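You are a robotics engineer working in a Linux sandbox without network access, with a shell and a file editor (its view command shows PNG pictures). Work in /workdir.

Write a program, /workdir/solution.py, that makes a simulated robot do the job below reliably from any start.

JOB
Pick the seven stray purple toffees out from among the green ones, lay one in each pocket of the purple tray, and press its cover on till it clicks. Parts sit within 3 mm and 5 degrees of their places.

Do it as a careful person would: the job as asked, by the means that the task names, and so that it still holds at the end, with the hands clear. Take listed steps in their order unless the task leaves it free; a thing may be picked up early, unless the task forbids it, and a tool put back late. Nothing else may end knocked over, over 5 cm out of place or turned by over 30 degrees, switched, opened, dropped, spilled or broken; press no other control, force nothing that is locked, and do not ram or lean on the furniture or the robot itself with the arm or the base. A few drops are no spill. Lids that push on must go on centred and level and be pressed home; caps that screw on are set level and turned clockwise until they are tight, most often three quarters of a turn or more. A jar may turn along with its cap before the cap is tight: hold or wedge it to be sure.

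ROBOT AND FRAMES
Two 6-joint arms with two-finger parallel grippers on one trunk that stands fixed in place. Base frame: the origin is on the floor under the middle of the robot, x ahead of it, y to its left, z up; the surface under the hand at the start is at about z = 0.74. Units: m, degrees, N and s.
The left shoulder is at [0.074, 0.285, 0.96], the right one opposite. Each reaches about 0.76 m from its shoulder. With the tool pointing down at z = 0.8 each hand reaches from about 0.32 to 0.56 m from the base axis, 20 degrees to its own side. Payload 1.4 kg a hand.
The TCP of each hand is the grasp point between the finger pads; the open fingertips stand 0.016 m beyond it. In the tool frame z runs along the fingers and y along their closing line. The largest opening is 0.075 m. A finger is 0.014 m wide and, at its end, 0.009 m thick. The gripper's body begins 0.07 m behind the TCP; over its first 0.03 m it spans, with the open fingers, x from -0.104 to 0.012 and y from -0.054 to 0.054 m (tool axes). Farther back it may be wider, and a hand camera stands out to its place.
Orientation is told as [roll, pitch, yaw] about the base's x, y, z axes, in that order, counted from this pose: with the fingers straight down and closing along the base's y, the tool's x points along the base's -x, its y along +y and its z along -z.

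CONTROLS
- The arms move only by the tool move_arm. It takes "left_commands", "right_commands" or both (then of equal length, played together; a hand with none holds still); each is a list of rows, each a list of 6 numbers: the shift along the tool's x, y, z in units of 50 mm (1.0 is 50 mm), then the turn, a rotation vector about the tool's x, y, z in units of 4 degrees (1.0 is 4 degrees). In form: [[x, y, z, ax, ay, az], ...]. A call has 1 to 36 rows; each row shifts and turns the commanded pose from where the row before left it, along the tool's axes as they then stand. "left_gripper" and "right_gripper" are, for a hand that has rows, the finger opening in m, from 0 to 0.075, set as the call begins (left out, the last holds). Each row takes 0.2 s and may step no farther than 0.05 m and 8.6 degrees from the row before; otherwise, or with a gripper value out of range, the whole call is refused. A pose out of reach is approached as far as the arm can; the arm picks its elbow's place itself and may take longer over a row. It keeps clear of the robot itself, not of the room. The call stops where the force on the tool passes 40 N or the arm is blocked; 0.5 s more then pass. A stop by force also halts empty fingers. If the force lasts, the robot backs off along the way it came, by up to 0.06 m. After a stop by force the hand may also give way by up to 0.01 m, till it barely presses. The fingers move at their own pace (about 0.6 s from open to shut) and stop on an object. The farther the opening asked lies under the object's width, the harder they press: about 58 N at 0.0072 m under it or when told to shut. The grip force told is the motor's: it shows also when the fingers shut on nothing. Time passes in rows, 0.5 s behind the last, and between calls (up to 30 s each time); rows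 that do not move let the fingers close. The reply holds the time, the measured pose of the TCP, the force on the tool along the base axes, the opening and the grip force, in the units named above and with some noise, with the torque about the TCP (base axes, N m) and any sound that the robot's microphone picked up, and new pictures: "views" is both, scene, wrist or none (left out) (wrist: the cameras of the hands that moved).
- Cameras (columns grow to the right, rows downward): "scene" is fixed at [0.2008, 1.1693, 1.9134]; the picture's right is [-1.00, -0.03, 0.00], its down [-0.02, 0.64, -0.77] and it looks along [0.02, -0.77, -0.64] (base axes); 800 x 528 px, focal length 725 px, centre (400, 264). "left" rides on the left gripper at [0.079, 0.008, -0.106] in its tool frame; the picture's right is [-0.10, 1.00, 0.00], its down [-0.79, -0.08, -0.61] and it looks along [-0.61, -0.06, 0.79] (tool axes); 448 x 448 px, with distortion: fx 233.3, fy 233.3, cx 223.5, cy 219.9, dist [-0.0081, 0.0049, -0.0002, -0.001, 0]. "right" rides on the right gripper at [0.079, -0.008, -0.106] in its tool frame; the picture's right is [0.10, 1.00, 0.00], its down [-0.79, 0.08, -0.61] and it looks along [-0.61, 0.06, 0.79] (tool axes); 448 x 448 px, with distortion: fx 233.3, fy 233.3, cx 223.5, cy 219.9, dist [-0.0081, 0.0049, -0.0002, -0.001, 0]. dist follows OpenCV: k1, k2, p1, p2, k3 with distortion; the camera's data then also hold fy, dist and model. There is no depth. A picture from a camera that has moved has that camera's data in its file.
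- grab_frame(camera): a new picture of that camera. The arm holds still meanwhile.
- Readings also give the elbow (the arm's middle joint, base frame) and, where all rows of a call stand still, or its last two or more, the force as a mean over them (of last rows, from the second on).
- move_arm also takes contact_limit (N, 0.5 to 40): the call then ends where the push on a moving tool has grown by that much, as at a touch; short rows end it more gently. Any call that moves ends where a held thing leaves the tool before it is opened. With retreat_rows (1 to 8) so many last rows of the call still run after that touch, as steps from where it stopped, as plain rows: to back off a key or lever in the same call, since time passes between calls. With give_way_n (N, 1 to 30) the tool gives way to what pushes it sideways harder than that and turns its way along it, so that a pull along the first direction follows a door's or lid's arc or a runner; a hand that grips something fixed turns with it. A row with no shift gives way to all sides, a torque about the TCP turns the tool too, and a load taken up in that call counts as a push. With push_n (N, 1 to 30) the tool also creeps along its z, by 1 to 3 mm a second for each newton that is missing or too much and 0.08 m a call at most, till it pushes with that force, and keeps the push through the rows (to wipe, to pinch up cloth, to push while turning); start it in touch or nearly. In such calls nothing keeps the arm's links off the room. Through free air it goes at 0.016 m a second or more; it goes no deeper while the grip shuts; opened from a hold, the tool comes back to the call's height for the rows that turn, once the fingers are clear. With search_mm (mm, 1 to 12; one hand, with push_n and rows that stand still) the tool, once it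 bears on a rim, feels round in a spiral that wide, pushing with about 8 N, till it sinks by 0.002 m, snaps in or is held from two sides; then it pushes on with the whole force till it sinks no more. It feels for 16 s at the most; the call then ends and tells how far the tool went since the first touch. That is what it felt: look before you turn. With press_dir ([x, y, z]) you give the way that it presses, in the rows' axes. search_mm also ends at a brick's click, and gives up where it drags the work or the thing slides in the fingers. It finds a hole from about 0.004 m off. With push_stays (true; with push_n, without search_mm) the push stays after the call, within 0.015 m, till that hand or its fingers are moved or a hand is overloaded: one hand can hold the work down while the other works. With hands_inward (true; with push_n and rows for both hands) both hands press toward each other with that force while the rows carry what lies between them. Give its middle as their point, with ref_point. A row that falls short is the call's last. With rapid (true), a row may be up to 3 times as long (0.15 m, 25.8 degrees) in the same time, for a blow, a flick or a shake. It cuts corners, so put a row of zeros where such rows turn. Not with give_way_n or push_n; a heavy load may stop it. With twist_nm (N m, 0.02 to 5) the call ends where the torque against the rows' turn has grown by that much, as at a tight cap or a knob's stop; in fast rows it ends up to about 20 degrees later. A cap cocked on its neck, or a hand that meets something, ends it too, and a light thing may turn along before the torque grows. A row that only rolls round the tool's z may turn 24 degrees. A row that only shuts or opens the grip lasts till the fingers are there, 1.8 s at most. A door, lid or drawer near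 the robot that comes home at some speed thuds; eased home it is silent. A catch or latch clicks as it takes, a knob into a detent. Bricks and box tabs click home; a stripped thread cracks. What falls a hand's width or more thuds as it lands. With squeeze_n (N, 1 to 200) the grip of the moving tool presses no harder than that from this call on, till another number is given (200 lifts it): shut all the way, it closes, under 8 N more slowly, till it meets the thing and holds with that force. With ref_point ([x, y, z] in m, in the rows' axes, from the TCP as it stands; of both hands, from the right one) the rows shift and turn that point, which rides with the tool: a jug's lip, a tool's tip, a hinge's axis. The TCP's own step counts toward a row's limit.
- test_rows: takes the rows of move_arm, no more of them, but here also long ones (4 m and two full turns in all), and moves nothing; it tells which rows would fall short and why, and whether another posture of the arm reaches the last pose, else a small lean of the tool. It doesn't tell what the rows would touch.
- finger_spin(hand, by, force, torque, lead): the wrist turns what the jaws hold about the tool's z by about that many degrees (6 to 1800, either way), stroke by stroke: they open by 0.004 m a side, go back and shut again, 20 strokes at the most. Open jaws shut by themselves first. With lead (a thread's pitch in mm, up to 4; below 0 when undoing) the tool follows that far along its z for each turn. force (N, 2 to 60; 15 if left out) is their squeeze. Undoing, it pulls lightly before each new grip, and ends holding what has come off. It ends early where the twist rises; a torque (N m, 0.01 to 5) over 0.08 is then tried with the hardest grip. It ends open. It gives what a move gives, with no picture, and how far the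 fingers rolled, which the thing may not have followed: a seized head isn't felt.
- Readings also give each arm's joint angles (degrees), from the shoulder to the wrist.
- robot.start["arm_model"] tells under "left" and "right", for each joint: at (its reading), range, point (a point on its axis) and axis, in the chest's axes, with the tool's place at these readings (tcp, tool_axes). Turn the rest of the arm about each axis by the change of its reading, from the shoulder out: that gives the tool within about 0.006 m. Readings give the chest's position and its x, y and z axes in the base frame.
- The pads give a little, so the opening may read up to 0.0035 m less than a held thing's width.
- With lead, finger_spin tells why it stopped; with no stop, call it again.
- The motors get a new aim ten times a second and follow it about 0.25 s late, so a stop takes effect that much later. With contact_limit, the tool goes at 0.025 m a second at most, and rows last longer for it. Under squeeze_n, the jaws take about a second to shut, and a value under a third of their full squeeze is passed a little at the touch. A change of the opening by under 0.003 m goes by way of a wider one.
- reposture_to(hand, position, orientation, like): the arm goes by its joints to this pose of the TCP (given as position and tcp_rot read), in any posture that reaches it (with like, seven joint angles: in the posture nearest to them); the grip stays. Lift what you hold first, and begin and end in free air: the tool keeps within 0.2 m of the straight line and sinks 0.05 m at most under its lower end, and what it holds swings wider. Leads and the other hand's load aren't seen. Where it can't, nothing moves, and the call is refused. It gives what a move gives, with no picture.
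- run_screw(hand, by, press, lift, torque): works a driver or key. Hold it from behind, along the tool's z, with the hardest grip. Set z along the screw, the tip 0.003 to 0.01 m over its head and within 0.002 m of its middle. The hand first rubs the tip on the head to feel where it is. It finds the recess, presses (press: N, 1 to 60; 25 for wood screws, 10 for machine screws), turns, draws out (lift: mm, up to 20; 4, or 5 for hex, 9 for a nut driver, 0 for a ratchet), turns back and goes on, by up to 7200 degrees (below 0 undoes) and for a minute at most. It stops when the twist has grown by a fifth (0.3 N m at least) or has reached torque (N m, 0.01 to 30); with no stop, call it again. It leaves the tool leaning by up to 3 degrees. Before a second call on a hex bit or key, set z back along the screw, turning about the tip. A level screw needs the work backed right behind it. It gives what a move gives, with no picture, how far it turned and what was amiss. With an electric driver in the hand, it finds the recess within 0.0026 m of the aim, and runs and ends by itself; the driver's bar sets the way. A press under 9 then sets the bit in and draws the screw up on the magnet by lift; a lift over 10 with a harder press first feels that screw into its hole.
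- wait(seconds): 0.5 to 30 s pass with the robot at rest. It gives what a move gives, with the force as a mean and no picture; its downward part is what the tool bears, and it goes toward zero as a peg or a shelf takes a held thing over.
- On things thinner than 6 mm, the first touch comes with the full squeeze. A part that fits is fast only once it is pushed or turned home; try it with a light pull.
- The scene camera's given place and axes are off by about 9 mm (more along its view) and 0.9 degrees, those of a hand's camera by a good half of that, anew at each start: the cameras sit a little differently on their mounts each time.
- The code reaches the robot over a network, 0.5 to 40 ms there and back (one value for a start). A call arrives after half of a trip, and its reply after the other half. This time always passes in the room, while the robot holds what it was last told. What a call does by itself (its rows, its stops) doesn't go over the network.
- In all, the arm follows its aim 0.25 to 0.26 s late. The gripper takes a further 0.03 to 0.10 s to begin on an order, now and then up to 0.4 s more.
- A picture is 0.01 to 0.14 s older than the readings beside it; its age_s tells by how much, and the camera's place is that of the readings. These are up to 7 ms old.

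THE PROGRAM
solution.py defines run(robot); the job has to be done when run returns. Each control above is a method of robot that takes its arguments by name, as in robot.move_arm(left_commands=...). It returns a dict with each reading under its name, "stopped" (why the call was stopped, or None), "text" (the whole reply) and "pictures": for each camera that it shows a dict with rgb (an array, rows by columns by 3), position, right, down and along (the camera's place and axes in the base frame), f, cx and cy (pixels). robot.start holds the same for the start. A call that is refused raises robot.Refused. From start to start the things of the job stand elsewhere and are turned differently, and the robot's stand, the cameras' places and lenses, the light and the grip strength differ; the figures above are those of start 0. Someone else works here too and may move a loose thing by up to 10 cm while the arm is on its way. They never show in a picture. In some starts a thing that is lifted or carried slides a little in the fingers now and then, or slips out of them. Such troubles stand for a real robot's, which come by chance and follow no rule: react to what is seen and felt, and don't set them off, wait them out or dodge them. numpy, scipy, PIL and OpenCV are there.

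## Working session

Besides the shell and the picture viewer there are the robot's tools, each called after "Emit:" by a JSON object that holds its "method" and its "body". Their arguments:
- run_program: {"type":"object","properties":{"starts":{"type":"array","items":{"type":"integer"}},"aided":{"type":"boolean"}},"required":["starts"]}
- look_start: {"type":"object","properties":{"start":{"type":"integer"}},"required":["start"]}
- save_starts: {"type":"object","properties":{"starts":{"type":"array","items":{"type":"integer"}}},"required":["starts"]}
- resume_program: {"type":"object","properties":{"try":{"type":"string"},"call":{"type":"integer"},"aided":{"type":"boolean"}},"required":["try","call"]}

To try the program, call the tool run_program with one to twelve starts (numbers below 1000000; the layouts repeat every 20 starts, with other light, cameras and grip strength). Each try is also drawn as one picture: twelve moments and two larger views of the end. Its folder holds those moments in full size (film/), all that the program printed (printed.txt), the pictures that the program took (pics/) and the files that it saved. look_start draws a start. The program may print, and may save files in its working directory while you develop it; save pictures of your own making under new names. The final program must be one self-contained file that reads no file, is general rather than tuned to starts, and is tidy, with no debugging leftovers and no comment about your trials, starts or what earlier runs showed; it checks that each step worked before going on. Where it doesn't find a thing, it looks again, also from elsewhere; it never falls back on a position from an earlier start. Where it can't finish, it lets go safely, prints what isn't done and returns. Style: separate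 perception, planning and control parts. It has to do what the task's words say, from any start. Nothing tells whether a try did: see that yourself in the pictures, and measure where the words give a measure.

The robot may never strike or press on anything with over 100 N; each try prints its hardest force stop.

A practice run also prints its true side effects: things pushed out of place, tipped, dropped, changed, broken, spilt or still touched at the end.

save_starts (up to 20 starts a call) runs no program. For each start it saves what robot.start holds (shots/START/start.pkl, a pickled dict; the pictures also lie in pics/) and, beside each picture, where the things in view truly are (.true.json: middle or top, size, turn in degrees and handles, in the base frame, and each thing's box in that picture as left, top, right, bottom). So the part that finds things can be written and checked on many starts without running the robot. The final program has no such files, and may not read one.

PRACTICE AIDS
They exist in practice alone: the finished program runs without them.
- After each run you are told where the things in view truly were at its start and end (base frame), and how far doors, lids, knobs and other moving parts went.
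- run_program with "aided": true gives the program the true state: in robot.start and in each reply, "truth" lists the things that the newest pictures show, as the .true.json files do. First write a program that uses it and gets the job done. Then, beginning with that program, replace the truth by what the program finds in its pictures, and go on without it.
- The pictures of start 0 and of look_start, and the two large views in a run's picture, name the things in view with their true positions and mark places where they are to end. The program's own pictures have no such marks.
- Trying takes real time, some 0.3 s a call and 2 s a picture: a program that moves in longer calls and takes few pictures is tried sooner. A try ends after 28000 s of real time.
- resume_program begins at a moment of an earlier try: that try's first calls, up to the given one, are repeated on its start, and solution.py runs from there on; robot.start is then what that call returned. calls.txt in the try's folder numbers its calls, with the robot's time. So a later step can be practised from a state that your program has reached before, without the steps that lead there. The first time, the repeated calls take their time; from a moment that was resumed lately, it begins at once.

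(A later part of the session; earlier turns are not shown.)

```bash
cd /workdir; n=$(grep -n 'take_cover' runs/023_start37/trace.txt | head -1 | cut -d: -f1); sed -n "$n,\$p" runs/023_start37/trace.txt | grep -v 'level match' | cut -c1-250
```

```text
720 1020.5 persist>take_cover>reach_cover>locate_cover>look_at>swing r [0.5051, -0.299, 0.9052] [0.4, -7.4, 0.1] F[-2.5, 0.2, -0.7] w0.0041 g0.1  
721 1021.3 persist>take_cover>reach_cover>locate_cover>look_at>swing r [0.5051, -0.299, 0.9052] [0.4, -7.4, 0.1] F[-0.7, 0.1, -0.4] w0.0041 g0.2  
   # cover [ 458.61 -292.44  731.44] [ 2.85 -0.82] 60.37 0.55
723 1024.2 persist>take_cover>swing r [0.463, -0.2954, 0.827] [1.9, 10.4, -29.0] F[-0.7, 0.1, -0.3] w0.0342 g0.0  
   # cover [ 457.44 -300.16  738.44] [1.15 0.5 ] 59.93 0.81
   # steer [-3.94 -6.41 -7.02 -1.5   1.86 -0.8 ]
725 1026.0 persist>take_cover>steer>nudge r [0.4586, -0.3003, 0.8207] [0.1, 11.8, -30.2] F[-0.4, 0.0, 0.0] w0.0342 g0.1  
   # cover [ 457.68 -301.62  738.99] [0.89 0.48] 59.97 0.81
   # steer [ 0.68 -2.76 -0.17 -0.92 -0.25  0.15]
727 1028.0 persist>take_cover>nudge r [0.4579, -0.3022, 0.7925] [-0.7, 11.6, -30.6] F[0.5, -0.3, 1.4] w0.0342 g0.0  
728 1028.8 persist>take_cover>nudge r [0.4579, -0.3023, 0.7925] [-0.7, 11.6, -30.6] F[-0.9, 0.5, 0.4] w0.0342 g0.1  
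   # cover [ 458.26 -301.81  738.81] [0.84 0.32] 59.97 0.8
   # steer [ 1.83 -0.9  -0.15 -0.2  -0.63  0.43]
730 1030.4 persist>take_cover>steer>nudge r [0.4588, -0.3028, 0.7903] [-0.7, 11.1, -30.2] F[0.4, -0.3, 0.8] w0.0342 g0.1  
   # cover [ 458.18 -301.38  738.86] [0.8  0.32] 60.09 0.8
   # steer [ 0.86  0.06  2.1   0.04 -0.19  0.16]
732 1032.0 persist>take_cover>steer>nudge r [0.4596, -0.3033, 0.791] [-0.6, 11.0, -30.2] F[-0.9, 1.0, 0.3] w0.0342 g0.1  
   # cover [ 458.08 -301.65  738.93] [0.87 0.32] 60.07 0.8
   # steer [-0.05  0.23  1.48  0.08 -0.06  0.16]
734 1035.5 persist>take_cover>grip r [0.4599, -0.304, 0.7906] [-0.6, 10.8, -30.1] F[-0.7, 0.4, 0.1] w0.0153 g44.7  
   # cover [ 458.07 -302.43  739.03] [0.98 0.26] 60.06 0.71
736 1037.8 persist>take_cover>rise r [0.4599, -0.3036, 0.8298] [-0.8, 11.3, -30.2] F[-0.5, 0.1, 1.0] w0.0002 g0.8 stopped in row 1 (right hand): the held thing left the tool; the commanded pose is now the measured one 
737 1038.5 persist>take_cover>rise r [0.4599, -0.3037, 0.83] [-0.8, 11.3, -30.1] F[-1.1, 0.5, 0.5] w0.0002 g0.0  
739 1041.2 persist>take_cover>reach_cover>locate_cover>look_at>swing r [0.5059, -0.2967, 0.8982] [1.0, -6.6, -0.8] F[-1.6, 0.3, -0.8] w0.0043 g0.1  
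   # cover [ 457.   -296.5   732.97] [2.4  0.16] 60.08 0.62
741 1044.0 persist>take_cover>swing r [0.4602, -0.2967, 0.8248] [0.8, 11.7, -29.5] F[-0.3, 0.3, 0.5] w0.034 g0.1  
742 1044.8 persist>take_cover>swing r [0.4602, -0.2967, 0.8247] [0.8, 11.7, -29.5] F[0.4, -0.3, -0.2] w0.034 g0.0  
   # cover [ 456.65 -305.08  738.87] [0.89 0.5 ] 59.73 0.74
   # steer [-1.93 -9.82 -4.29 -1.47  0.21 -0.67]
744 1046.6 persist>take_cover>steer>nudge r [0.4578, -0.3053, 0.8204] [0.2, 11.8, -30.7] F[0.2, 0.4, 0.7] w0.034 g0.0  
   # cover [ 457.55 -306.2   738.91] [0.86 0.36] 59.77 0.8
   # steer [ 1.25 -2.32  0.05 -1.03 -0.31  0.46]
746 1048.7 persist>take_cover>nudge r [0.4581, -0.3081, 0.7929] [-0.6, 11.3, -30.6] F[-0.5, 0.0, 0.2] w0.034 g0.0  
747 1049.4 persist>take_cover>nudge r [0.4582, -0.3081, 0.7929] [-0.6, 11.3, -30.6] F[-0.1, -0.9, -1.0] w0.034 g0.1  
   # cover [ 457.87 -306.3   738.84] [0.83 0.35] 59.77 0.79
   # steer [ 1.17  0.41 -0.51 -0.11 -0.29  0.25]
749 1052.4 persist>take_cover>grip r [0.4589, -0.3081, 0.7923] [-0.7, 11.1, -30.5] F[-0.1, -0.2, 0.5] w0.0152 g44.7  
   # cover [ 457.63 -306.84  738.81] [0.77 0.2 ] 59.76 0.68
751 1054.5 persist>take_cover>rise r [0.4584, -0.3075, 0.8232] [-0.9, 11.5, -30.5] F[0.2, -0.6, -3.2] w0.0152 g45.2  
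   # cover held 0.64 [ 0.07  0.1  -0.19  0.22 -0.06  0.01] 0.65
753 1057.5 persist>press_cover_on>swing r [0.2588, -0.2497, 0.8487] [0.0, 11.6, -7.3] F[2.0, -0.2, -2.7] w0.0152 g44.7  
   # cover held 0.46 [-0.21 -2.22 -2.91 -1.57  0.73 -0.03] 0.55
755 1061.1 persist>press_cover_on>go r [0.2601, -0.2516, 0.8218] [0.0, 11.7, -7.4] F[0.2, -0.4, -1.7] w0.0152 g45.7  
   # cover held 0.43 [ 0.29 -1.88 -2.45 -0.51 -0.21 -0.11] 0.63
   # steer [-3.84 -3.57 -4.31 -0.71  0.24  0.14]
757 1064.7 persist>press_cover_on>steer>nudge r [0.2579, -0.2547, 0.8171] [-0.3, 11.6, -7.1] F[0.7, -0.2, -0.9] w0.0152 g44.8  
   # cover held 0.6 [ 0.03 -0.09  0.15 -0.09 -0.05 -0.04] 0.62
   # steer [-1.89 -0.7   0.2  -0.36  0.16 -0.17]
759 1066.4 persist>press_cover_on>steer>nudge r [0.2555, -0.2554, 0.8167] [-0.6, 11.9, -7.2] F[1.3, 0.3, -1.1] w0.0152 g44.7  
   # cover held 0.63 [ 0.04 -0.09  0.27 -0.17 -0.07 -0.04] 0.6
   # steer [ 0.92 -0.12  1.01 -0.11 -0.29 -0.13]
761 1068.0 persist>press_cover_on>steer>nudge r [0.2556, -0.2558, 0.8167] [-0.6, 11.9, -7.2] F[0.2, 0.5, -1.9] w0.0152 g44.7  
   # cover held 0.62 [ 0.03 -0.08  0.24 -0.16 -0.07 -0.06] 0.62
   # steer [ 0.83  0.11  1.01 -0.13 -0.33 -0.1 ]
763 1069.7 persist>press_cover_on>steer>nudge r [0.2554, -0.2564, 0.8166] [-0.8, 11.8, -7.4] F[0.2, 0.4, -2.5] w0.0152 g44.7  
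764 1070.5 persist>press_cover_on>steer>nudge r [0.2554, -0.2564, 0.8166] [-0.8, 11.8, -7.4] F[0.7, 0.4, -3.4] w0.0152 g45.0  
   # cover held 0.6 [ 0.05 -0.09  0.28 -0.17 -0.09 -0.07] 0.6
   # steer [ 0.74  0.79  1.    0.07 -0.26 -0.07]
   # cover held 0.6 [ 0.05 -0.09  0.28 -0.17 -0.09 -0.07] 0.6
   # steer [ 0.74  0.81 -4.    0.06 -0.26 -0.08]
766 1072.3 persist>press_cover_on>steer>nudge r [0.2577, -0.2558, 0.8149] [-0.7, 11.3, -7.3] F[-0.3, -0.4, -2.2] w0.0152 g45.2  
   # cover held 0.61 [ 0.07 -0.1   0.29 -0.18 -0.1  -0.06] 0.59
   # steer [-1.65  0.79 -2.46 -0.05  0.3  -0.05]
768 1074.0 persist>press_cover_on>steer>nudge r [0.2571, -0.2555, 0.8131] [-0.7, 11.3, -7.4] F[0.1, -0.5, -0.1] w0.0152 g44.5  
   # cover held 0.61 [ 0.09 -0.1   0.31 -0.12 -0.14 -0.07] 0.61
   # steer [-1.11  0.65 -0.78 -0.02  0.34  0.09]
770 1075.7 persist>press_cover_on>steer>nudge r [0.2571, -0.2546, 0.8123] [-0.7, 11.2, -7.5] F[0.7, 0.6, -1.1] w0.0152 g44.3  
   # cover held 0.62 [ 0.12 -0.11  0.38 -0.13 -0.13 -0.08] 0.62
   # steer [-0.96  0.17  0.13  0.05  0.5   0.25]
772 1077.3 persist>press_cover_on>steer>nudge r [0.2567, -0.2547, 0.8121] [-0.7, 11.3, -7.5] F[-0.2, -0.8, -0.6] w0.0152 g44.6  
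   # cover held 0.61 [ 0.1  -0.1   0.37 -0.11 -0.15 -0.1 ] 0.61
   # steer [-0.64  0.16  0.46  0.06  0.41  0.26]
774 1079.0 persist>press_cover_on>steer>nudge r [0.2545, -0.255, 0.8115] [-0.9, 12.1, -7.3] F[-1.0, 0.0, -0.9] w0.0152 g44.7  
   # cover held 0.6 [ 0.15 -0.01  0.25  0.04 -0.17 -0.11] 0.63
   # steer [ 2.32  0.33  0.78 -0.01 -0.28  0.03]
776 1081.4 persist>press_cover_on>nudge r [0.2553, -0.2553, 0.8093] [-0.8, 12.2, -7.2] F[-0.2, 0.6, 2.1] w0.0152 g44.9  
   # cover held 0.54 [ 0.25 -0.02  0.18  0.07 -0.29 -0.16] 0.63
   # off [-0.19  1.41  7.3  -0.54  1.4   8.69 -0.19  1.82  7.56 -0.54  1.81  8.96]
778 1083.4 persist>press_cover_on>nudge r [0.2557, -0.2556, 0.8073] [-0.7, 12.1, -6.9] F[-0.4, -0.2, 4.3] w0.0152 g44.7  
   # cover held 0.41 [ 0.66 -0.4   0.27 -0.42 -0.85 -0.17] 0.64
   # off [ 0.2   0.55  5.29 -0.39  0.55  5.19  0.18  1.27  8.19 -0.42  1.26  8.09]
780 1085.4 persist>press_cover_on>nudge r [0.2553, -0.2553, 0.8056] [-0.7, 12.3, -6.9] F[-1.0, -1.2, 6.2] w0.0152 g44.8  
   # cover held 0.32 [ 0.15 -0.86 -0.09 -1.   -0.15  0.07] 0.63
   # off [ 0.3   0.39  4.54 -0.6   0.37  2.34  0.27  1.51  7.84 -0.63  1.49  5.65]
782 1087.4 persist>press_cover_on>nudge r [0.2543, -0.2552, 0.8026] [-0.7, 12.5, -6.9] F[-0.6, -0.1, 8.1] w0.0152 g45.5  
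   # cover held 0.21 [-0.02 -1.76  0.54 -2.45  0.05  0.06] 0.59
   # off [ 0.01 -0.32  5.16 -1.63 -0.46 -1.56 -0.03  1.81  8.97 -1.68  1.67  2.26]
784 1089.4 persist>press_cover_on>nudge r [0.2544, -0.2552, 0.8024] [-0.7, 12.5, -6.9] F[-1.8, -0.1, 11.1] w0.0152 g45.8  
   # cover held 0.55 [-0.1  -0.18  0.28 -0.43  0.08 -0.04] 0.54
   # off [ 0.01 -0.28  4.88 -1.52 -0.39 -1.13 -0.04  1.7   8.79 -1.57  1.58  2.77]
786 1091.4 persist>press_cover_on>nudge r [0.2543, -0.2551, 0.8021] [-0.7, 12.6, -6.9] F[-1.2, -0.9, 13.5] w0.0152 g45.3  
   # cover held 0.58 [ 0.05 -0.28 -0.03 -0.36 -0.02  0.02] 0.61
   # off [-0.04 -0.04  4.14 -1.66 -0.14 -1.3  -0.1   2.02  8.17 -1.71  1.92  2.73]
788 1093.4 persist>press_cover_on>nudge r [0.2543, -0.2551, 0.8019] [-0.8, 12.9, -6.9] F[0.0, -0.6, 17.6] w0.0152 g45.3  
   # cover held 0.53 [ 0.07 -0.46 -0.15 -0.52 -0.08 -0.  ] 0.6
   # off [-0.08  0.19  3.65 -1.68  0.12 -0.67 -0.13  2.2   7.47 -1.73  2.13  3.15]
790 1095.3 persist>press_cover_on>nudge r [0.2542, -0.255, 0.8018] [-0.8, 13.0, -6.9] F[-0.4, -1.2, 21.8] w0.0152 g45.1  
   # cover held 0.49 [ 0.07 -0.55 -0.08 -0.67 -0.04  0.01] 0.58
   # off [-0.08  0.32  3.46 -1.6   0.26 -0.41 -0.12  2.22  7.3  -1.64  2.17  3.43]
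792 1097.3 persist>press_cover_on>nudge r [0.2541, -0.2549, 0.8017] [-0.8, 13.0, -6.9] F[0.3, -2.4, 27.0] w0.0152 g45.5  
793 1098.3 persist>press_cover_on>rise r [0.2532, -0.2555, 0.8025] [-0.9, 13.2, -7.0] F[2.2, -0.2, 2.7] w0.0152 g45.0  
795 1100.0 persist>rise r [0.2568, -0.255, 0.8314] [-0.6, 12.2, -7.0] F[-0.7, 0.3, -4.2] w0.0152 g45.4  
799 1103.6 persist>locate_tray>look_at>swing r [0.3076, -0.2397, 0.9152] [0.8, 16.5, 13.2] F[-0.8, -0.8, -2.5] w0.0152 g44.5  
801 1106.5 persist>press_cover_on>swing r [0.2589, -0.2509, 0.8517] [-2.2, 15.4, -7.1] F[-0.5, -0.2, -1.8] w0.0152 g44.6  
   # cover held 0.46 [-0.63 -0.84 -0.11 -2.02  0.65  0.05] 0.54
803 1109.7 persist>press_cover_on>go r [0.2593, -0.2553, 0.8235] [-1.2, 15.6, -7.4] F[-0.8, -0.3, -2.0] w0.0152 g45.3  
   # cover held 0.44 [-0.31 -0.58 -0.33 -0.87  0.34 -0.03] 0.55
   # steer [-2.33 -0.33 -5.91 -0.48  0.01 -0.07]
805 1113.3 persist>press_cover_on>steer>nudge r [0.2577, -0.2555, 0.8185] [-1.2, 15.4, -7.3] F[-0.2, -0.2, -1.4] w0.0152 g44.6  
   # cover held 0.43 [-0.36 -0.7  -0.09 -1.14  0.36 -0.04] 0.57
   # steer [-0.57  0.15 -0.85 -0.11  1.3   0.02]
807 1115.2 persist>press_cover_on>steer>nudge r [0.2563, -0.2556, 0.8159] [-1.5, 16.4, -7.4] F[-0.9, 0.3, -2.2] w0.0152 g44.5  
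   # cover held 0.52 [ 0.07  0.17 -0.15  0.32 -0.08  0.01] 0.57
   # steer [ 0.87  0.21  1.82 -0.05  0.29  0.01]
   # cover held 0.52 [ 0.07  0.17 -0.15  0.32 -0.08  0.01] 0.57
   # steer [ 0.88  0.26 -3.18 -0.08  0.29  0.  ]
809 1117.8 persist>press_cover_on>steer>nudge r [0.2563, -0.2552, 0.8145] [-1.6, 16.7, -7.4] F[-1.2, -1.0, -1.6] w0.0152 g44.3  
   # cover held 0.53 [ 0.06  0.17 -0.16  0.3  -0.06  0.02] 0.56
   # steer [ 0.91  0.38 -1.63 -0.13 -0.02  0.01]
811 1120.3 persist>press_cover_on>nudge r [0.2589, -0.2547, 0.8047] [-1.6, 16.6, -7.4] F[-0.4, -0.1, -1.1] w0.0152 g45.0  
   # cover held 0.47 [ 0.19  0.05 -0.06  0.54 -0.21  0.06] 0.52
   # off [ 0.02 -0.82  4.06  0.38 -0.82  3.92  0.02 -1.25  4.27  0.38 -1.25  4.14]
813 1122.4 persist>press_cover_on>nudge r [0.259, -0.2547, 0.8012] [-1.6, 16.6, -7.4] F[-0.7, 0.5, -0.3] w0.0152 g44.9  
   # cover held 0.42 [ 0.28  0.28  0.04  0.44 -0.3   0.22] 0.45
   # off [-1.28 -1.2   0.8  -0.19 -1.21  1.92 -1.29 -2.51  1.61 -0.19 -2.52  2.73]
815 1124.3 persist>press_cover_on>nudge r [0.2589, -0.2546, 0.8007] [-1.5, 16.7, -7.4] F[-0.5, -0.6, 3.1] w0.0152 g44.9  
   # cover held 0.44 [ 0.25  0.35  0.03  0.42 -0.33  0.26] 0.47
   # off [-1.23 -1.5   0.   -0.17 -1.51  1.66 -1.24 -2.78  1.7  -0.18 -2.79  3.35]
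817 1126.3 persist>press_cover_on>nudge r [0.2591, -0.2546, 0.8008] [-1.5, 16.7, -7.4] F[-2.0, -0.7, 5.7] w0.0152 g44.4  
   # cover held 0.42 [ 0.23  0.15  0.07  0.32 -0.27  0.19] 0.46
   # off [-1.37 -1.33 -0.7  -0.33 -1.34  1.14 -1.39 -2.6   1.4  -0.34 -2.61  3.23]
819 1128.3 persist>press_cover_on>nudge r [0.259, -0.2544, 0.7999] [-1.5, 16.7, -7.3] F[-1.0, -2.0, 8.8] w0.0152 g44.9  
   # cover held 0.34 [ 0.34 -0.    0.17 -0.01 -0.4   0.17] 0.43
   # off [-0.02 -2.04 -3.08 -0.1  -2.06 -0.71 -0.03 -1.97 -0.99 -0.11 -1.99  1.38]
820 1129.5 persist>press_cover_on>nudge r [0.2597, -0.255, 0.7987] [-1.4, 16.7, -7.3] F[-1.9, -1.2, 12.3] w0.0152 g45.2  [('heard', 'snap')]
821 1130.3 persist>press_cover_on>nudge r [0.2595, -0.255, 0.7988] [-1.4, 16.8, -7.3] F[-0.2, -0.5, 11.1] w0.0152 g45.1  
   # cover held 0.25 [ 0.3   1.83  1.16 -1.   -0.28 -0.34] 0.45
   # off [-0.53  0.06 -2.46 -0.28  0.06 -2.82 -0.55 -0.23  0.72 -0.3  -0.23  0.36]
823 1132.3 persist>press_cover_on>nudge r [0.2598, -0.2548, 0.7985] [-1.4, 16.8, -7.3] F[0.6, -0.6, 14.3] w0.0152 g44.8  
824 1133.1 persist>press_cover_on>rise r [0.2587, -0.2548, 0.7993] [-1.4, 17.1, -7.3] F[1.2, -0.8, 3.2] w0.0152 g45.2  
826 1135.0 persist>press_cover_on>release>grip r [0.2573, -0.2539, 0.7978] [-1.7, 17.5, -7.3] F[0.2, -1.2, 0.8] w0.0213 g0.0  
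828 1137.1 persist>press_cover_on>release>rise r [0.2553, -0.2541, 0.859] [-1.9, 17.8, -7.4] F[-1.2, -1.6, -2.3] w0.0213 g0.0  
831 1140.4 persist>look_at>swing r [0.2935, -0.2411, 0.8928] [0.7, 13.1, 13.1] F[-0.6, -1.0, -0.9] w0.0036 g0.1  
   # cover [ 291.33 -179.1   731.99] [-0.42 -3.39] 79.81 0.12
   # cover [ 283.18 -333.98  744.36] [-5.95 -1.52] 83.35 0.18
   # cover [ 254.82 -250.61  740.  ] [ 1.84 -2.84] 82.45 0.49
```

```bash
cd /workdir; ls runs/023_start35 | head -30; cat dev/ends.py; grep -n 'OFFSET\|CENTRE\|RELEASED\|POCKETS' runs/023_start35/trace.txt | cut -c1-120 | tail -75
```

```text
calls.txt
film
film.png
log.pkl
map01.png
map02.png
map03.png
map04.png
map05.png
map06.png
map07.png
map08.png
map09.png
map10.png
map11.png
map12.png
map13.png
map14.png
map15.png
map16.png
pics
printed.txt
solution.py
trace.txt
import sys,numpy as np
P=np.array([(44.2*(i-1.5),-36.1) for i in range(4)]+[(44.2*(i-1),36.1) for i in range(3)])
for line in sys.stdin:
    if not line.strip(): continue
    s,rest=line.split(':'); v=np.array(rest.replace(';',' ').split(),float).reshape(-1,3); t,f=v[0],v[1:8]
    best=None
    for dy in (0,):
        a=np.radians(t[2]+dy); R=np.array([[np.cos(a),np.sin(a)],[-np.sin(a),np.cos(a)]]); q=(f[:,:2]-t[:2])@R.T
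        d=q[:,None]-P[None]; k=np.linalg.norm(d,axis=2).argmin(1); o=d[np.arange(7),k]
    turn=(f[:,2]-t[2]+90)%180-90
    print(s,'ok' if len(set(k))==7 else 'DOUBLE','max',np.linalg.norm(o,axis=1).max().round(1),'turn',np.abs(turn).max(),' '.join(f"{k[i]}:({o[i,0]:.1f},{o[i,1]:.1f})" for i in np.argsort(k)))
800:   # OFFSET 4 [ 0.73 -1.02  0.  ]
805:   # OFFSET 4 [ 0.48 -0.52  0.  ]
810:   # OFFSET 4 [ 0.48 -0.77  0.  ]
812:   # CENTRE 1
816:   # OFFSET 1 [ 0.73 -2.04 -2.25]
820:   # OFFSET 1 [ 0.74 -1.79 -1.5 ]
825:   # OFFSET 1 [ 0.74 -1.79 -2.25]
829:   # OFFSET 1 [ 0.74 -1.79 -2.25]
835:   # OFFSET 1 [ 0.49 -1.78 -1.5 ]
840:   # OFFSET 1 [-0.23 -0.76 -1.5 ]
846:   # OFFSET 1 [-0.73 -0.75  0.  ]
851:   # OFFSET 0 [-2.01  1.27  0.75]
853:   # OFFSET 1 [-0.73 -1.   -1.5 ]
855:   # OFFSET 2 [1.32 2.2  0.  ]
857:   # OFFSET 3 [ 0.75  1.5  -0.75]
859:   # OFFSET 4 [-0.02 -1.02  0.75]
861:   # OFFSET 5 [1.5  1.02 0.75]
863:   # OFFSET 6 [-1.    1.77 -0.75]
864:   # POCKETS [] [0, 1, 2, 3, 4, 5, 6] []
875:   # CENTRE 0
880:   # OFFSET 0 [-1.76  1.28  0.  ]
884:   # OFFSET 0 [-1.76  1.28 -0.75]
889:   # OFFSET 0 [-1.76  1.28  0.  ]
893:   # OFFSET 0 [-1.76  1.28  0.  ]
898:   # OFFSET 0 [-1.76  1.28 -0.75]
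903:   # OFFSET 0 [-0.   1.5 -3. ]
908:   # OFFSET 0 [ 0.48  1.23 -0.75]
913:   # OFFSET 0 [0.48 0.73 0.  ]
918:   # OFFSET 0 [0.48 0.48 1.5 ]
920:   # CENTRE 2
924:   # OFFSET 2 [1.07 2.45 0.  ]
928:   # OFFSET 2 [ 1.57  2.2  -0.75]
933:   # OFFSET 2 [1.57 2.2  0.  ]
937:   # OFFSET 2 [1.57 2.2  0.  ]
942:   # OFFSET 2 [ 1.57  2.2  -0.75]
947:   # OFFSET 2 [ 1.82  2.2  -1.5 ]
952:   # OFFSET 2 [ 1.57  2.2  -0.75]
957:   # OFFSET 2 [1.06 1.71 0.  ]
962:   # OFFSET 2 [0.56 1.21 0.75]
967:   # OFFSET 2 [0.31 1.21 0.75]
972:   # OFFSET 2 [0.07 0.7  0.75]
977:   # OFFSET 2 [0.07 0.7  0.75]
983:   # OFFSET 0 [-0.02  0.46  2.25]
985:   # OFFSET 1 [-1.74 -1.22  0.75]
987:   # OFFSET 2 [0.32 0.71 0.75]
989:   # OFFSET 3 [ 6.48 -0.08 -3.  ]
991:   # OFFSET 4 [ 0.23 -1.02  0.75]
993:   # OFFSET 5 [1.5  1.02 0.  ]
995:   # OFFSET 6 [-1.    1.77 -1.5 ]
996:   # POCKETS [] [0, 1, 2, 3, 4, 5, 6] []
1006:   # CENTRE 3
1011:   # OFFSET 3 [6.06 1.45 6.75]
1016:   # OFFSET 3 [ 5.26  1.86 16.5 ]
1021:   # OFFSET 3 [ 3.91  1.98 14.25]
1026:   # OFFSET 3 [ 3.19  1.8  15.  ]
1030:   # OFFSET 3 [ 3.19  1.8  15.  ]
1035:   # OFFSET 3 [1.03 0.18 5.25]
1040:   # OFFSET 3 [1.28 0.21 2.25]
1045:   # OFFSET 3 [1.02 0.45 3.  ]
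1050:   # OFFSET 3 [ 1.32 -0.54  0.75]
1055:   # OFFSET 3 [ 1.07 -0.54  0.75]
1060:   # OFFSET 3 [ 1.08 -0.79  0.  ]
1065:   # OFFSET 3 [ 1.08 -0.54  0.  ]
1070:   # OFFSET 3 [ 0.83 -0.54  0.  ]
1075:   # OFFSET 3 [ 1.08 -0.79  0.  ]
1080:   # OFFSET 3 [ 0.83 -0.79  0.  ]
1085:   # OFFSET 3 [ 0.83 -0.54  0.75]
1092:   # OFFSET 0 [-0.02  0.46  2.25]
1094:   # OFFSET 1 [-1.74 -1.22  0.75]
1096:   # OFFSET 2 [0.07 0.7  0.75]
1098:   # OFFSET 3 [ 0.83 -0.79  0.  ]
1100:   # OFFSET 4 [-0.02 -0.77  0.75]
1102:   # OFFSET 5 [ 1.5   1.02 -0.75]
1104:   # OFFSET 6 [-0.76  1.51 -1.5 ]
1105:   # POCKETS [] [0, 1, 2, 3, 4, 5, 6] []
```

```bash
cd /workdir; sed -n 1,420p dev/p1.py
```

```text
"""Sort the purple toffees into the tasting tray and press its cover on.

The joint readings are degrees off and the hand cameras sit loosely, so every
fine step is steered by pictures: outlines of the parts are fitted to the hand
camera's image, and the camera is tied to the tool by finding the fingertips.
The right hand fills and closes the tray; the left hand brings within its reach
the toffees that lie too far away.

Lengths are in metres and angles in radians. Poses are 4 x 4 matrices.
"""
from collections import namedtuple
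from dataclasses import dataclass
from functools import cached_property, partial
from itertools import product

import cv2
import numpy as np
from scipy.ndimage import map_coordinates
from scipy.spatial.transform import Rotation

MM = 1e-3
DEG = np.pi / 180

# The parts. A toffee's frame is at its middle, those of the others lie under theirs.
TABLE_Z = 0.74
TOFFEE_HALF = np.array([15.5, 30, 8]) * MM
BIN_HALF, BIN_WALL = np.array([160, 135]) * MM, 4 * MM
LYING_Z = TABLE_Z + BIN_WALL + TOFFEE_HALF[2]
BIN_RIM_PROFILE = np.array([(-135, -27), (35, 50)]) * MM    # height over y: the front is lower
TRAY_HALF = np.array([101, 85]) * MM
DECK_HALF = np.array([94.2, 78.3]) * MM
FLANGE_H, POCKET_FLOOR_H, DECK_H = 4.7 * MM, 6.2 * MM, 14 * MM
POCKET_HALF = np.array([17.7, 32.3]) * MM
LINER_INSET = 1.15 * MM
POCKETS = np.array([(44.2 * (i - 1.5), -36.1) for i in range(4)]
                   + [(44.2 * (i - 1), 36.1) for i in range(3)]) * MM
COVER_HALF = np.array([98, 82, 14.4]) * MM
HANDLE_HALF = np.array([7.6, 24.3, 10.7]) * MM
HANDLE_H = 2 * COVER_HALF[2] + HANDLE_HALF[2]
COVER_HOME_H = 6 * MM

# The robot. The plate that carries the arms overhangs the table's near edge.
FINGERS_DOWN = np.diag([-1.0, 1.0, -1.0])
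FULL_OPENING = 75 * MM
FINGER_REACH, FINGER_HALF_WIDTH = 14 * MM, 7 * MM
FINGER_STEPS = ((-7, 7, 9, 14), (-34, 7, 14, 4), (-42, 7, 22, -13))    # in mm: from x, to x, thickness, end z
SEEN_TIP = np.array([7.5, 1.7, 12.7]) * MM
PLATE_X, PLATE_Z = 0.165, 0.865
STAND_Z = 0.875     # the top of the display that stands to the left of the bin


# ------------------------------------------------------------------ geometry

def rotation(vector):
    return Rotation.from_rotvec(vector).as_matrix()


def rotvec(matrix):
    return Rotation.from_matrix(matrix).as_rotvec()


def pose(rot=np.eye(3), pos=(0, 0, 0)):
    frame = np.eye(4)
    frame[:3, :3], frame[:3, 3] = rot, pos
    return frame


def flat_pose(x, y, z, yaw):
    return pose(rotation([0, 0, yaw]), (x, y, z))


def inverse(frame):
    return pose(frame[:3, :3].T, -frame[:3, :3].T @ frame[:3, 3])


def transform(frame, points):
    return np.asarray(points) @ frame[:3, :3].T + frame[:3, 3]


def small_move(six):
    return pose(rotation(six[3:]), six[:3])


def shifted(frame, x=0.0, y=0.0, z=0.0):
    return pose(frame[:3, :3], frame[:3, 3] + (x, y, z))


def gap(frame, goal):
    """Shift and turn, along the base axes, that take frame to goal."""
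    return np.r_[goal[:3, 3] - frame[:3, 3], rotvec(goal[:3, :3] @ frame[:3, :3].T)]


def moved(frame, six):
    return pose(rotation(six[3:]) @ frame[:3, :3], frame[:3, 3] + six[:3])


def apart(frame, other):
    """The level distance between two poses."""
    return np.linalg.norm(frame[:2, 3] - other[:2, 3])


def yaw_of(frame):
    return np.arctan2(frame[1, 0], frame[0, 0])


def flattened(frame):
    return flat_pose(*frame[:3, 3], np.arctan2(-frame[0, 1], frame[1, 1]))


def both_ways(frame):
    """A symmetric part's pose and the same turned by half a turn."""
    return [frame, frame @ flat_pose(0, 0, 0, np.pi)]


def wrap(angle, period=2 * np.pi):
    return (angle + period / 2) % period - period / 2


def orthonormal(matrix):
    u, _, vt = np.linalg.svd(matrix)
    return u @ vt


def tool_pose(pos, yaw, lean=0.0):
    """Fingers down; a positive lean points them away from the hand's camera."""
    return pose(rotation([0, 0, yaw]) @ rotation([0, -lean, 0]) @ FINGERS_DOWN, pos)


def with_z(points, z=0.0):
    return np.concatenate([points, np.broadcast_to(z, points.shape[:-1])[..., None]], axis=-1)


def underside(half):
    """The lower corners of a box."""
    return np.array(list(product((-1, 1), (-1, 1), (-1,)))) * half


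SIDES = np.array([(1.0, 0), (-1, 0), (0, 1), (0, -1)])


def rectangle_points(half, step, inset):
    """Points along the sides of a rectangle, with their outward normals."""
    points, normals = [], []
    for normal in SIDES:
        along = np.array([-normal[1], normal[0]])
        reach = np.abs(along) @ half - inset
        spots = np.linspace(-reach, reach, int(2 * reach / step) + 1)[:, None]
        points.append(normal * half + spots * along)
        normals.append(normal + 0 * spots)
    return np.vstack(points), np.vstack(normals)


def box_silhouette(half, height, eye, step):
    """Points on the edges that bound a box as seen from eye, with their normals and directions."""
    centre = np.array([0, 0, height])
    points, normals, directions = [], [], []
    for axis, along in enumerate(np.eye(3)):
        spots = np.arange(step / 2 - half[axis], half[axis] - step / 4, step)[:, None]
        for one, other in product((-1, 1), repeat=2):
            faces = np.array([one * np.roll(along, 1), other * np.roll(along, 2)])
            if np.ptp(np.sign(faces @ (eye - centre) - np.abs(faces) @ half)) > 0:
                points.append(centre + faces.sum(0) * half + spots * along)
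                normals.append(faces.sum(0) + 0 * spots)
                directions.append(along + 0 * spots)
    return np.vstack(points), np.vstack(normals), np.vstack(directions)


def beyond(frame, half, points):
    """How far the points lie outside a rectangle; negative inside it."""
    return (np.abs(transform(inverse(frame), points)[..., :2]) - half).max(-1)


SEATS = [flat_pose(x, y, POCKET_FLOOR_H + TOFFEE_HALF[2], 0) for x, y in POCKETS]    # toffees in the tray's frame


def robust_fit(residuals, spreads, scale, start=None, rounds=3):
    """Gauss-Newton with a Cauchy loss and a zero-mean prior of the given spreads."""
    information = np.diag(np.asarray(spreads) ** -2.0)
    x = np.zeros(len(spreads)) if start is None else start
    for _ in range(rounds):
        r = residuals(x)
        jac = np.array([residuals(x + step) - r for step in 1e-6 * np.eye(len(x))]).T / 1e-6
        weight = 1 / (1 + (r / scale) ** 2) / max(scale, 0.6) ** 2
        hessian = jac.T @ (jac * weight[:, None]) + information
        x = x - np.linalg.solve(hessian, jac.T @ (weight * r) + information @ x)
    return x


# ---------------------------------------------------------------- perception

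WIDE, NARROW = (9, 6, 4, 2.5), (4, 3, 2.5)    # search radii for edges, in pixels

Fit = namedtuple("Fit", "pose hits")


def sample(image, pixels):
    return map_coordinates(image, [pixels[..., 1], pixels[..., 0]], order=1, cval=np.nan)


class View:
    """A white-balanced picture, scaled so that the table has a brightness of about 1."""

    def __init__(self, picture):
        self.focal = np.array([picture["f"], picture.get("fy", picture["f"])])
        self.centre = np.array([picture["cx"], picture["cy"]])
        self.dist = np.array(picture.get("dist", np.zeros(5)), float)
        axes = np.array([picture["right"], picture["down"], picture["along"]]).T
        self.pose = pose(orthonormal(axes), picture["position"])
        rgb = np.asarray(picture["rgb"], np.float32)
        pixels = rgb[::3, ::3].reshape(-1, 3)
        grey = pixels[np.ptp(pixels, axis=1) <= max(0.25, np.percentile(
            np.ptp(pixels, axis=1) / (pixels.mean(1) + 1), 20)) * (pixels.mean(1) + 1)]
        light = grey[grey.mean(1) >= 0.6 * np.percentile(grey.mean(1), 90)]
        self.rgb = rgb / np.maximum(np.median(light, axis=0), 1)
        self.red, self.green, self.blue = self.rgb.transpose(2, 0, 1)
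        self.soft = cv2.GaussianBlur(self.rgb, (0, 0), 0.8)
        self.purple = (self.soft[..., 2] - self.soft[..., 1]) / (self.soft.mean(2) + 0.1)

    @cached_property
    def wall(self):
        """From 0 to 1: how much bluer than their surroundings the pixels are, as the bin's clear walls make them."""
        tint = self.soft[..., 1:].min(2) - self.soft[..., 0]
        plain = ((tint > -0.1) & (self.soft[..., 1] > 0.45)).astype(np.float32)
        around = cv2.GaussianBlur(tint * plain, (0, 0), 30) / (cv2.GaussianBlur(plain, (0, 0), 30) + 1e-3)
        return np.clip((tint - around * np.minimum(self.soft[..., 1] / 0.7, 1) - 0.004) / 0.035, 0, 1) * (self.soft[..., 1] > 0.3)

    def project(self, points):
        depth = np.maximum(points[..., 2], 1e-3)
        x, y = points[..., 0] / depth, points[..., 1] / depth
        k1, k2, p1, p2, k3 = self.dist
        r2 = np.minimum(x * x + y * y, 4)
        gain = 1 + r2 * (k1 + r2 * (k2 + r2 * k3))
        bent = np.stack([x * gain + 2 * p1 * x * y + p2 * (r2 + 2 * x * x),
                         y * gain + p1 * (r2 + 2 * y * y) + 2 * p2 * x * y], -1)
        return bent * self.focal + self.centre

    def edges(self, image, frame, points, normals, radius, along=None):
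        """The strongest rise in brightness near each model point, along its normal."""
        along = np.cross([0, 0, 1.0], normals) if along is None else along
        at = self.project(transform(frame, points))
        tangent = self.project(transform(frame, points + MM * along)) - at
        tangent /= np.linalg.norm(tangent, axis=1)[:, None] + 1e-9
        normal = np.c_[-tangent[:, 1], tangent[:, 0]]
        outward = self.project(transform(frame, points + MM * normals)) - at
        normal *= np.sign((normal * outward).sum(1))[:, None]
        steps = np.arange(-radius - 1, radius + 1.01, 0.25)
        line = at[:, None] + steps[None, :, None] * normal[:, None]
        profile = sum(sample(image, line + k * tangent[:, None]) for k in (-0.7, 0, 0.7)) / 3
        rise, steps = np.nan_to_num(profile[:, 8:] - profile[:, :-8]), steps[4:-4]
        peak = rise.max(1)
        near_peak = np.abs(steps - steps[rise.argmax(1)][:, None]) < 2
        weight = np.clip(rise - peak[:, None] / 2, 0, None) * near_peak
        offset = (weight * steps).sum(1) / (weight.sum(1) + 1e-9)
        peak = peak * np.isfinite(profile).all(1) * (np.abs(offset) < radius - 0.5)
        return at + offset[:, None] * normal, normal, peak


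class Matches:
    """Model points paired with the picture's edges."""

    def __init__(self, *parts):
        points, pixels, normals, self.good = map(np.concatenate, zip(*parts))
        self.points, self.pixels, self.normals = points[self.good], pixels[self.good], normals[self.good]

    def errors(self, view, frame):
        return ((view.project(transform(frame, self.points)) - self.pixels) * self.normals).sum(1)

    def hits(self, view, frame, within=1.2):
        """For every model point, whether an edge was found right at it."""
        hit = self.good.copy()
        hit[self.good] = np.abs(self.errors(view, frame)) < within
        return hit


TRAY_BORDER, TRAY_BORDER_OUT = rectangle_points(TRAY_HALF, 5 * MM, 12 * MM)
POCKET_RIM, POCKET_RIM_OUT = rectangle_points(POCKET_HALF, 5 * MM, 5 * MM)
TRAY_RIMS, TRAY_RIMS_OUT = (POCKETS[:, None] + POCKET_RIM).reshape(-1, 2), np.tile(POCKET_RIM_OUT, (len(POCKETS), 1))
DECK = np.array([spot for spot in with_z(np.array(list(product(range(-90, 91, 5), range(-75, 76, 5)))) * MM, DECK_H)
                 if (np.abs(spot[:2] - POCKETS) - POCKET_HALF).max(1).min() > 2.5 * MM])


def match_tray(view, frame, radius):
    """The tray's border, then its pockets; which edge shows depends on where the camera is."""
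    eye = inverse(frame)[:3, 3]
    away = TRAY_BORDER_OUT
    flange, deck, eye_at = np.abs(away) @ TRAY_HALF, np.abs(away) @ DECK_HALF, away @ eye[:2]
    side_shows = eye_at > flange
    deck_hides = ~side_shows & ((deck - eye_at) / (eye[2] - DECK_H) > (flange - eye_at) / (eye[2] - FLANGE_H))
    border = with_z(TRAY_BORDER + away * np.where(deck_hides, deck - flange, 0)[:, None],
                    np.where(side_shows, 0, np.where(deck_hides, DECK_H, FLANGE_H)))
    rim, out = TRAY_RIMS, TRAY_RIMS_OUT
    slope = ((eye[:2] - rim) * out).sum(1) / (eye[2] - DECK_H)
    liner_shows = slope * (DECK_H - POCKET_FLOOR_H) < LINER_INSET
    rim = with_z(rim - out * (LINER_INSET * liner_shows)[:, None], np.where(liner_shows, POCKET_FLOOR_H, DECK_H))
    points = np.vstack([border, rim])
    pixels, normals, rise = view.edges(view.green, frame, points, with_z(np.vstack([away, -out])), radius)
    inside, outside = pixels - 2.5 * normals, pixels + 2.5 * normals
    good = ((rise > 0.1) & (sample(view.purple, inside) > 0.2) & (sample(view.purple, outside) < 0.15)
            & (sample(view.green, outside) > 0.4))
    return Matches((points, pixels, normals, good))


def whole_tray_shows(view, fit):
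    """Whether the tray's border pins it down both ways."""
    sides = [fit.hits[:len(TRAY_BORDER)][TRAY_BORDER_OUT @ out > 0.5].mean() for out in SIDES]
    return min(max(sides[:2]), max(sides[2:])) > 0.25 and fit.hits.sum() >= 50


def part_of_tray_shows(view, fit):
    """Whether some of the tray's edges pin it down both ways, and its deck is where they put it."""
    deck = view.project(transform(fit.pose, DECK))
    purple = sample(view.purple, deck)
    white = (sample(view.green, deck) > 0.6) & (purple < 0.08)
    each_way = fit.hits @ np.abs(np.vstack([TRAY_BORDER_OUT, TRAY_RIMS_OUT]))
    return each_way.sum() >= 30 and each_way.min() >= 6 and white.sum() < 0.2 * (purple > 0.2).sum()


BIN_BORDER, BIN_BORDER_OUT = rectangle_points(BIN_HALF, 8 * MM, 15 * MM)
OFF_THE_WALL = with_z(np.vstack([BIN_BORDER_OUT, -BIN_BORDER_OUT]))


def bin_outlines(eye):
    """Where the tint of the bin's clear walls ends on the outside, then on the inside: at the rim or at the foot."""
    from_inside = eye[..., :2] @ BIN_BORDER_OUT.T < np.abs(BIN_BORDER_OUT) @ BIN_HALF
    rim = np.interp(BIN_BORDER[:, 1], *BIN_RIM_PROFILE)
    heights = np.concatenate([np.where(from_inside, rim, 0), np.where(from_inside, BIN_WALL, rim)], axis=-1)
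    return with_z(np.vstack([BIN_BORDER, BIN_BORDER - BIN_WALL * BIN_BORDER_OUT])) + heights[..., None] * (0, 0, 1)


def match_bin(view, frame, radius):
    points = bin_outlines(inverse(frame)[:3, 3])
    pixels, normals, rise = view.edges(-view.wall, frame, points, OFF_THE_WALL, radius)
    inside, outside = sample(view.wall, pixels - 2.5 * normals), sample(view.wall, pixels + 2.5 * normals)
    return Matches((points, pixels, normals, (rise > 0.15) & (inside - outside > 0.25) & (outside < 0.4)))


def toffee_outline():
    """Points on the two crimps: halfway up each tooth, and along the crimps' sides."""
    ends = [(x, s * 28.25, 0, 0, s, 0) for s in (-1, 1) for x in np.arange(-13.95, 14, 3.1)]
    sides = [(s * 15.4, e * y, 0, s, 0, 0) for e in (-1, 1) for s in (-1, 1) for y in (21, 23, 25, 27)]
    table = np.array(ends + sides, float)
    return table[:, :3] * MM, table[:, 3:]


TOFFEE_EDGE, TOFFEE_EDGE_OUT = toffee_outline()


def match_toffee(view, frame, radius):
    pixels, normals, rise = view.edges(view.blue, frame, TOFFEE_EDGE, TOFFEE_EDGE_OUT, radius)
    inside, outside = pixels - 2.5 * normals, pixels + 2.5 * normals
    dark, light = sample(view.soft[..., 2], inside), sample(view.soft[..., 2], outside)
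    crimp = sample(view.purple, inside) > np.where(sample(view.soft[..., 1], inside) < 0.15, -0.02, 0.1)
    good = (rise > 0.07) & (dark < 0.5) & (light > 1.4 * dark) & crimp
    return Matches((TOFFEE_EDGE, pixels, normals, good))


def handle_edges(view, frame, radius):
    points, out, along = box_silhouette(HANDLE_HALF, HANDLE_H, inverse(frame)[:3, 3], 2 * MM)
    pixels, normals, rise = view.edges(view.green, frame, points, out, radius, along)
    inside, outside = sample(view.purple, pixels - 2.5 * normals), sample(view.purple, pixels + 2.5 * normals)
    return points, pixels, normals, (rise > 0.06) & (inside > 0.25) & (outside < 0.7 * inside)


def shell_edges(view, frame, radius):
    points, out, along = box_silhouette(COVER_HALF, COVER_HALF[2], inverse(frame)[:3, 3], 5 * MM)
    pixels, normals, rise = view.edges(view.red, frame, points, out, radius, along)
    inside = pixels - 2.5 * normals
    return points, pixels, normals, (rise > 0.03) & (sample(view.green, inside) > 0.45) & (sample(view.purple, inside) < 0.15)


def match_handle(view, frame, radius):
    return Matches(handle_edges(view, frame, radius))


def match_cover(view, frame, radius):
    return Matches(handle_edges(view, frame, radius), shell_edges(view, frame, radius))


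def find_fingertips(view, mount, opening):
    """The camera's pose on the tool from where the fingertips show, or None if they are unclear."""
    tips = np.array([SEEN_TIP * (1, side, 1) + (0, side * opening / 2, 0) for side in (-1, 1)])
    zoom, found = 8, []
    for column, row in view.project(transform(inverse(mount), tips)).astype(int):
        patch = cv2.resize(view.green[row - 35:row + 55, column - 35:column + 35], None,
                           fx=zoom, fy=zoom, interpolation=cv2.INTER_CUBIC)
        dark, light = np.percentile(patch, 6), np.median(patch[:20 * zoom])
        count, labels = cv2.connectedComponents((patch < (dark + light) / 2).astype(np.uint8))
        rows, columns = np.nonzero(labels == np.bincount(labels[-1], minlength=count + 1)[1:].argmax() + 1)
        if light < 1.8 * dark or len(rows) == 0 or rows.min() == 0:
            return None
        point = columns[rows < rows.min() + 1.5 * zoom]
        if np.ptp(point) > 9 * zoom:
            return None
        found.append((column - 35.5 + (point.mean() + 0.5) / zoom, row - 35.5 + rows.min() / zoom))

    def errors(x):
        return (view.project(transform(inverse(moved(mount, x)), tips)) - found).ravel() * 4

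    x = robust_fit(errors, [30 * MM] * 3 + [1.5 * DEG] * 3, 2.0, rounds=25)
    plausible = np.abs(x[:3]).max() < 16 * MM and np.abs(x[3:]).max() < 2 * DEG
    return moved(mount, x) if plausible else None


class Eye:
    """A hand's camera, and what it tells about the hand's true tilt and height.

    The reading's error is kept as two tilts, in and across the arm's own vertical
    plane, and a height. It is learnt from things that are known to lie flat.
    """

    def __init__(self, mount):
        self.mount, self.calibrated = mount, False
        self.error = np.zeros(3)
        self.view = self.reading = self.bearing = self.levelled_at = None

    def take(self, picture, reading, bearing):
        self.view, self.reading, self.bearing = View(picture), reading, bearing

    def offset(self, bearing, change=0.0):
        tilt_out, tilt_round, height = self.error + change
```

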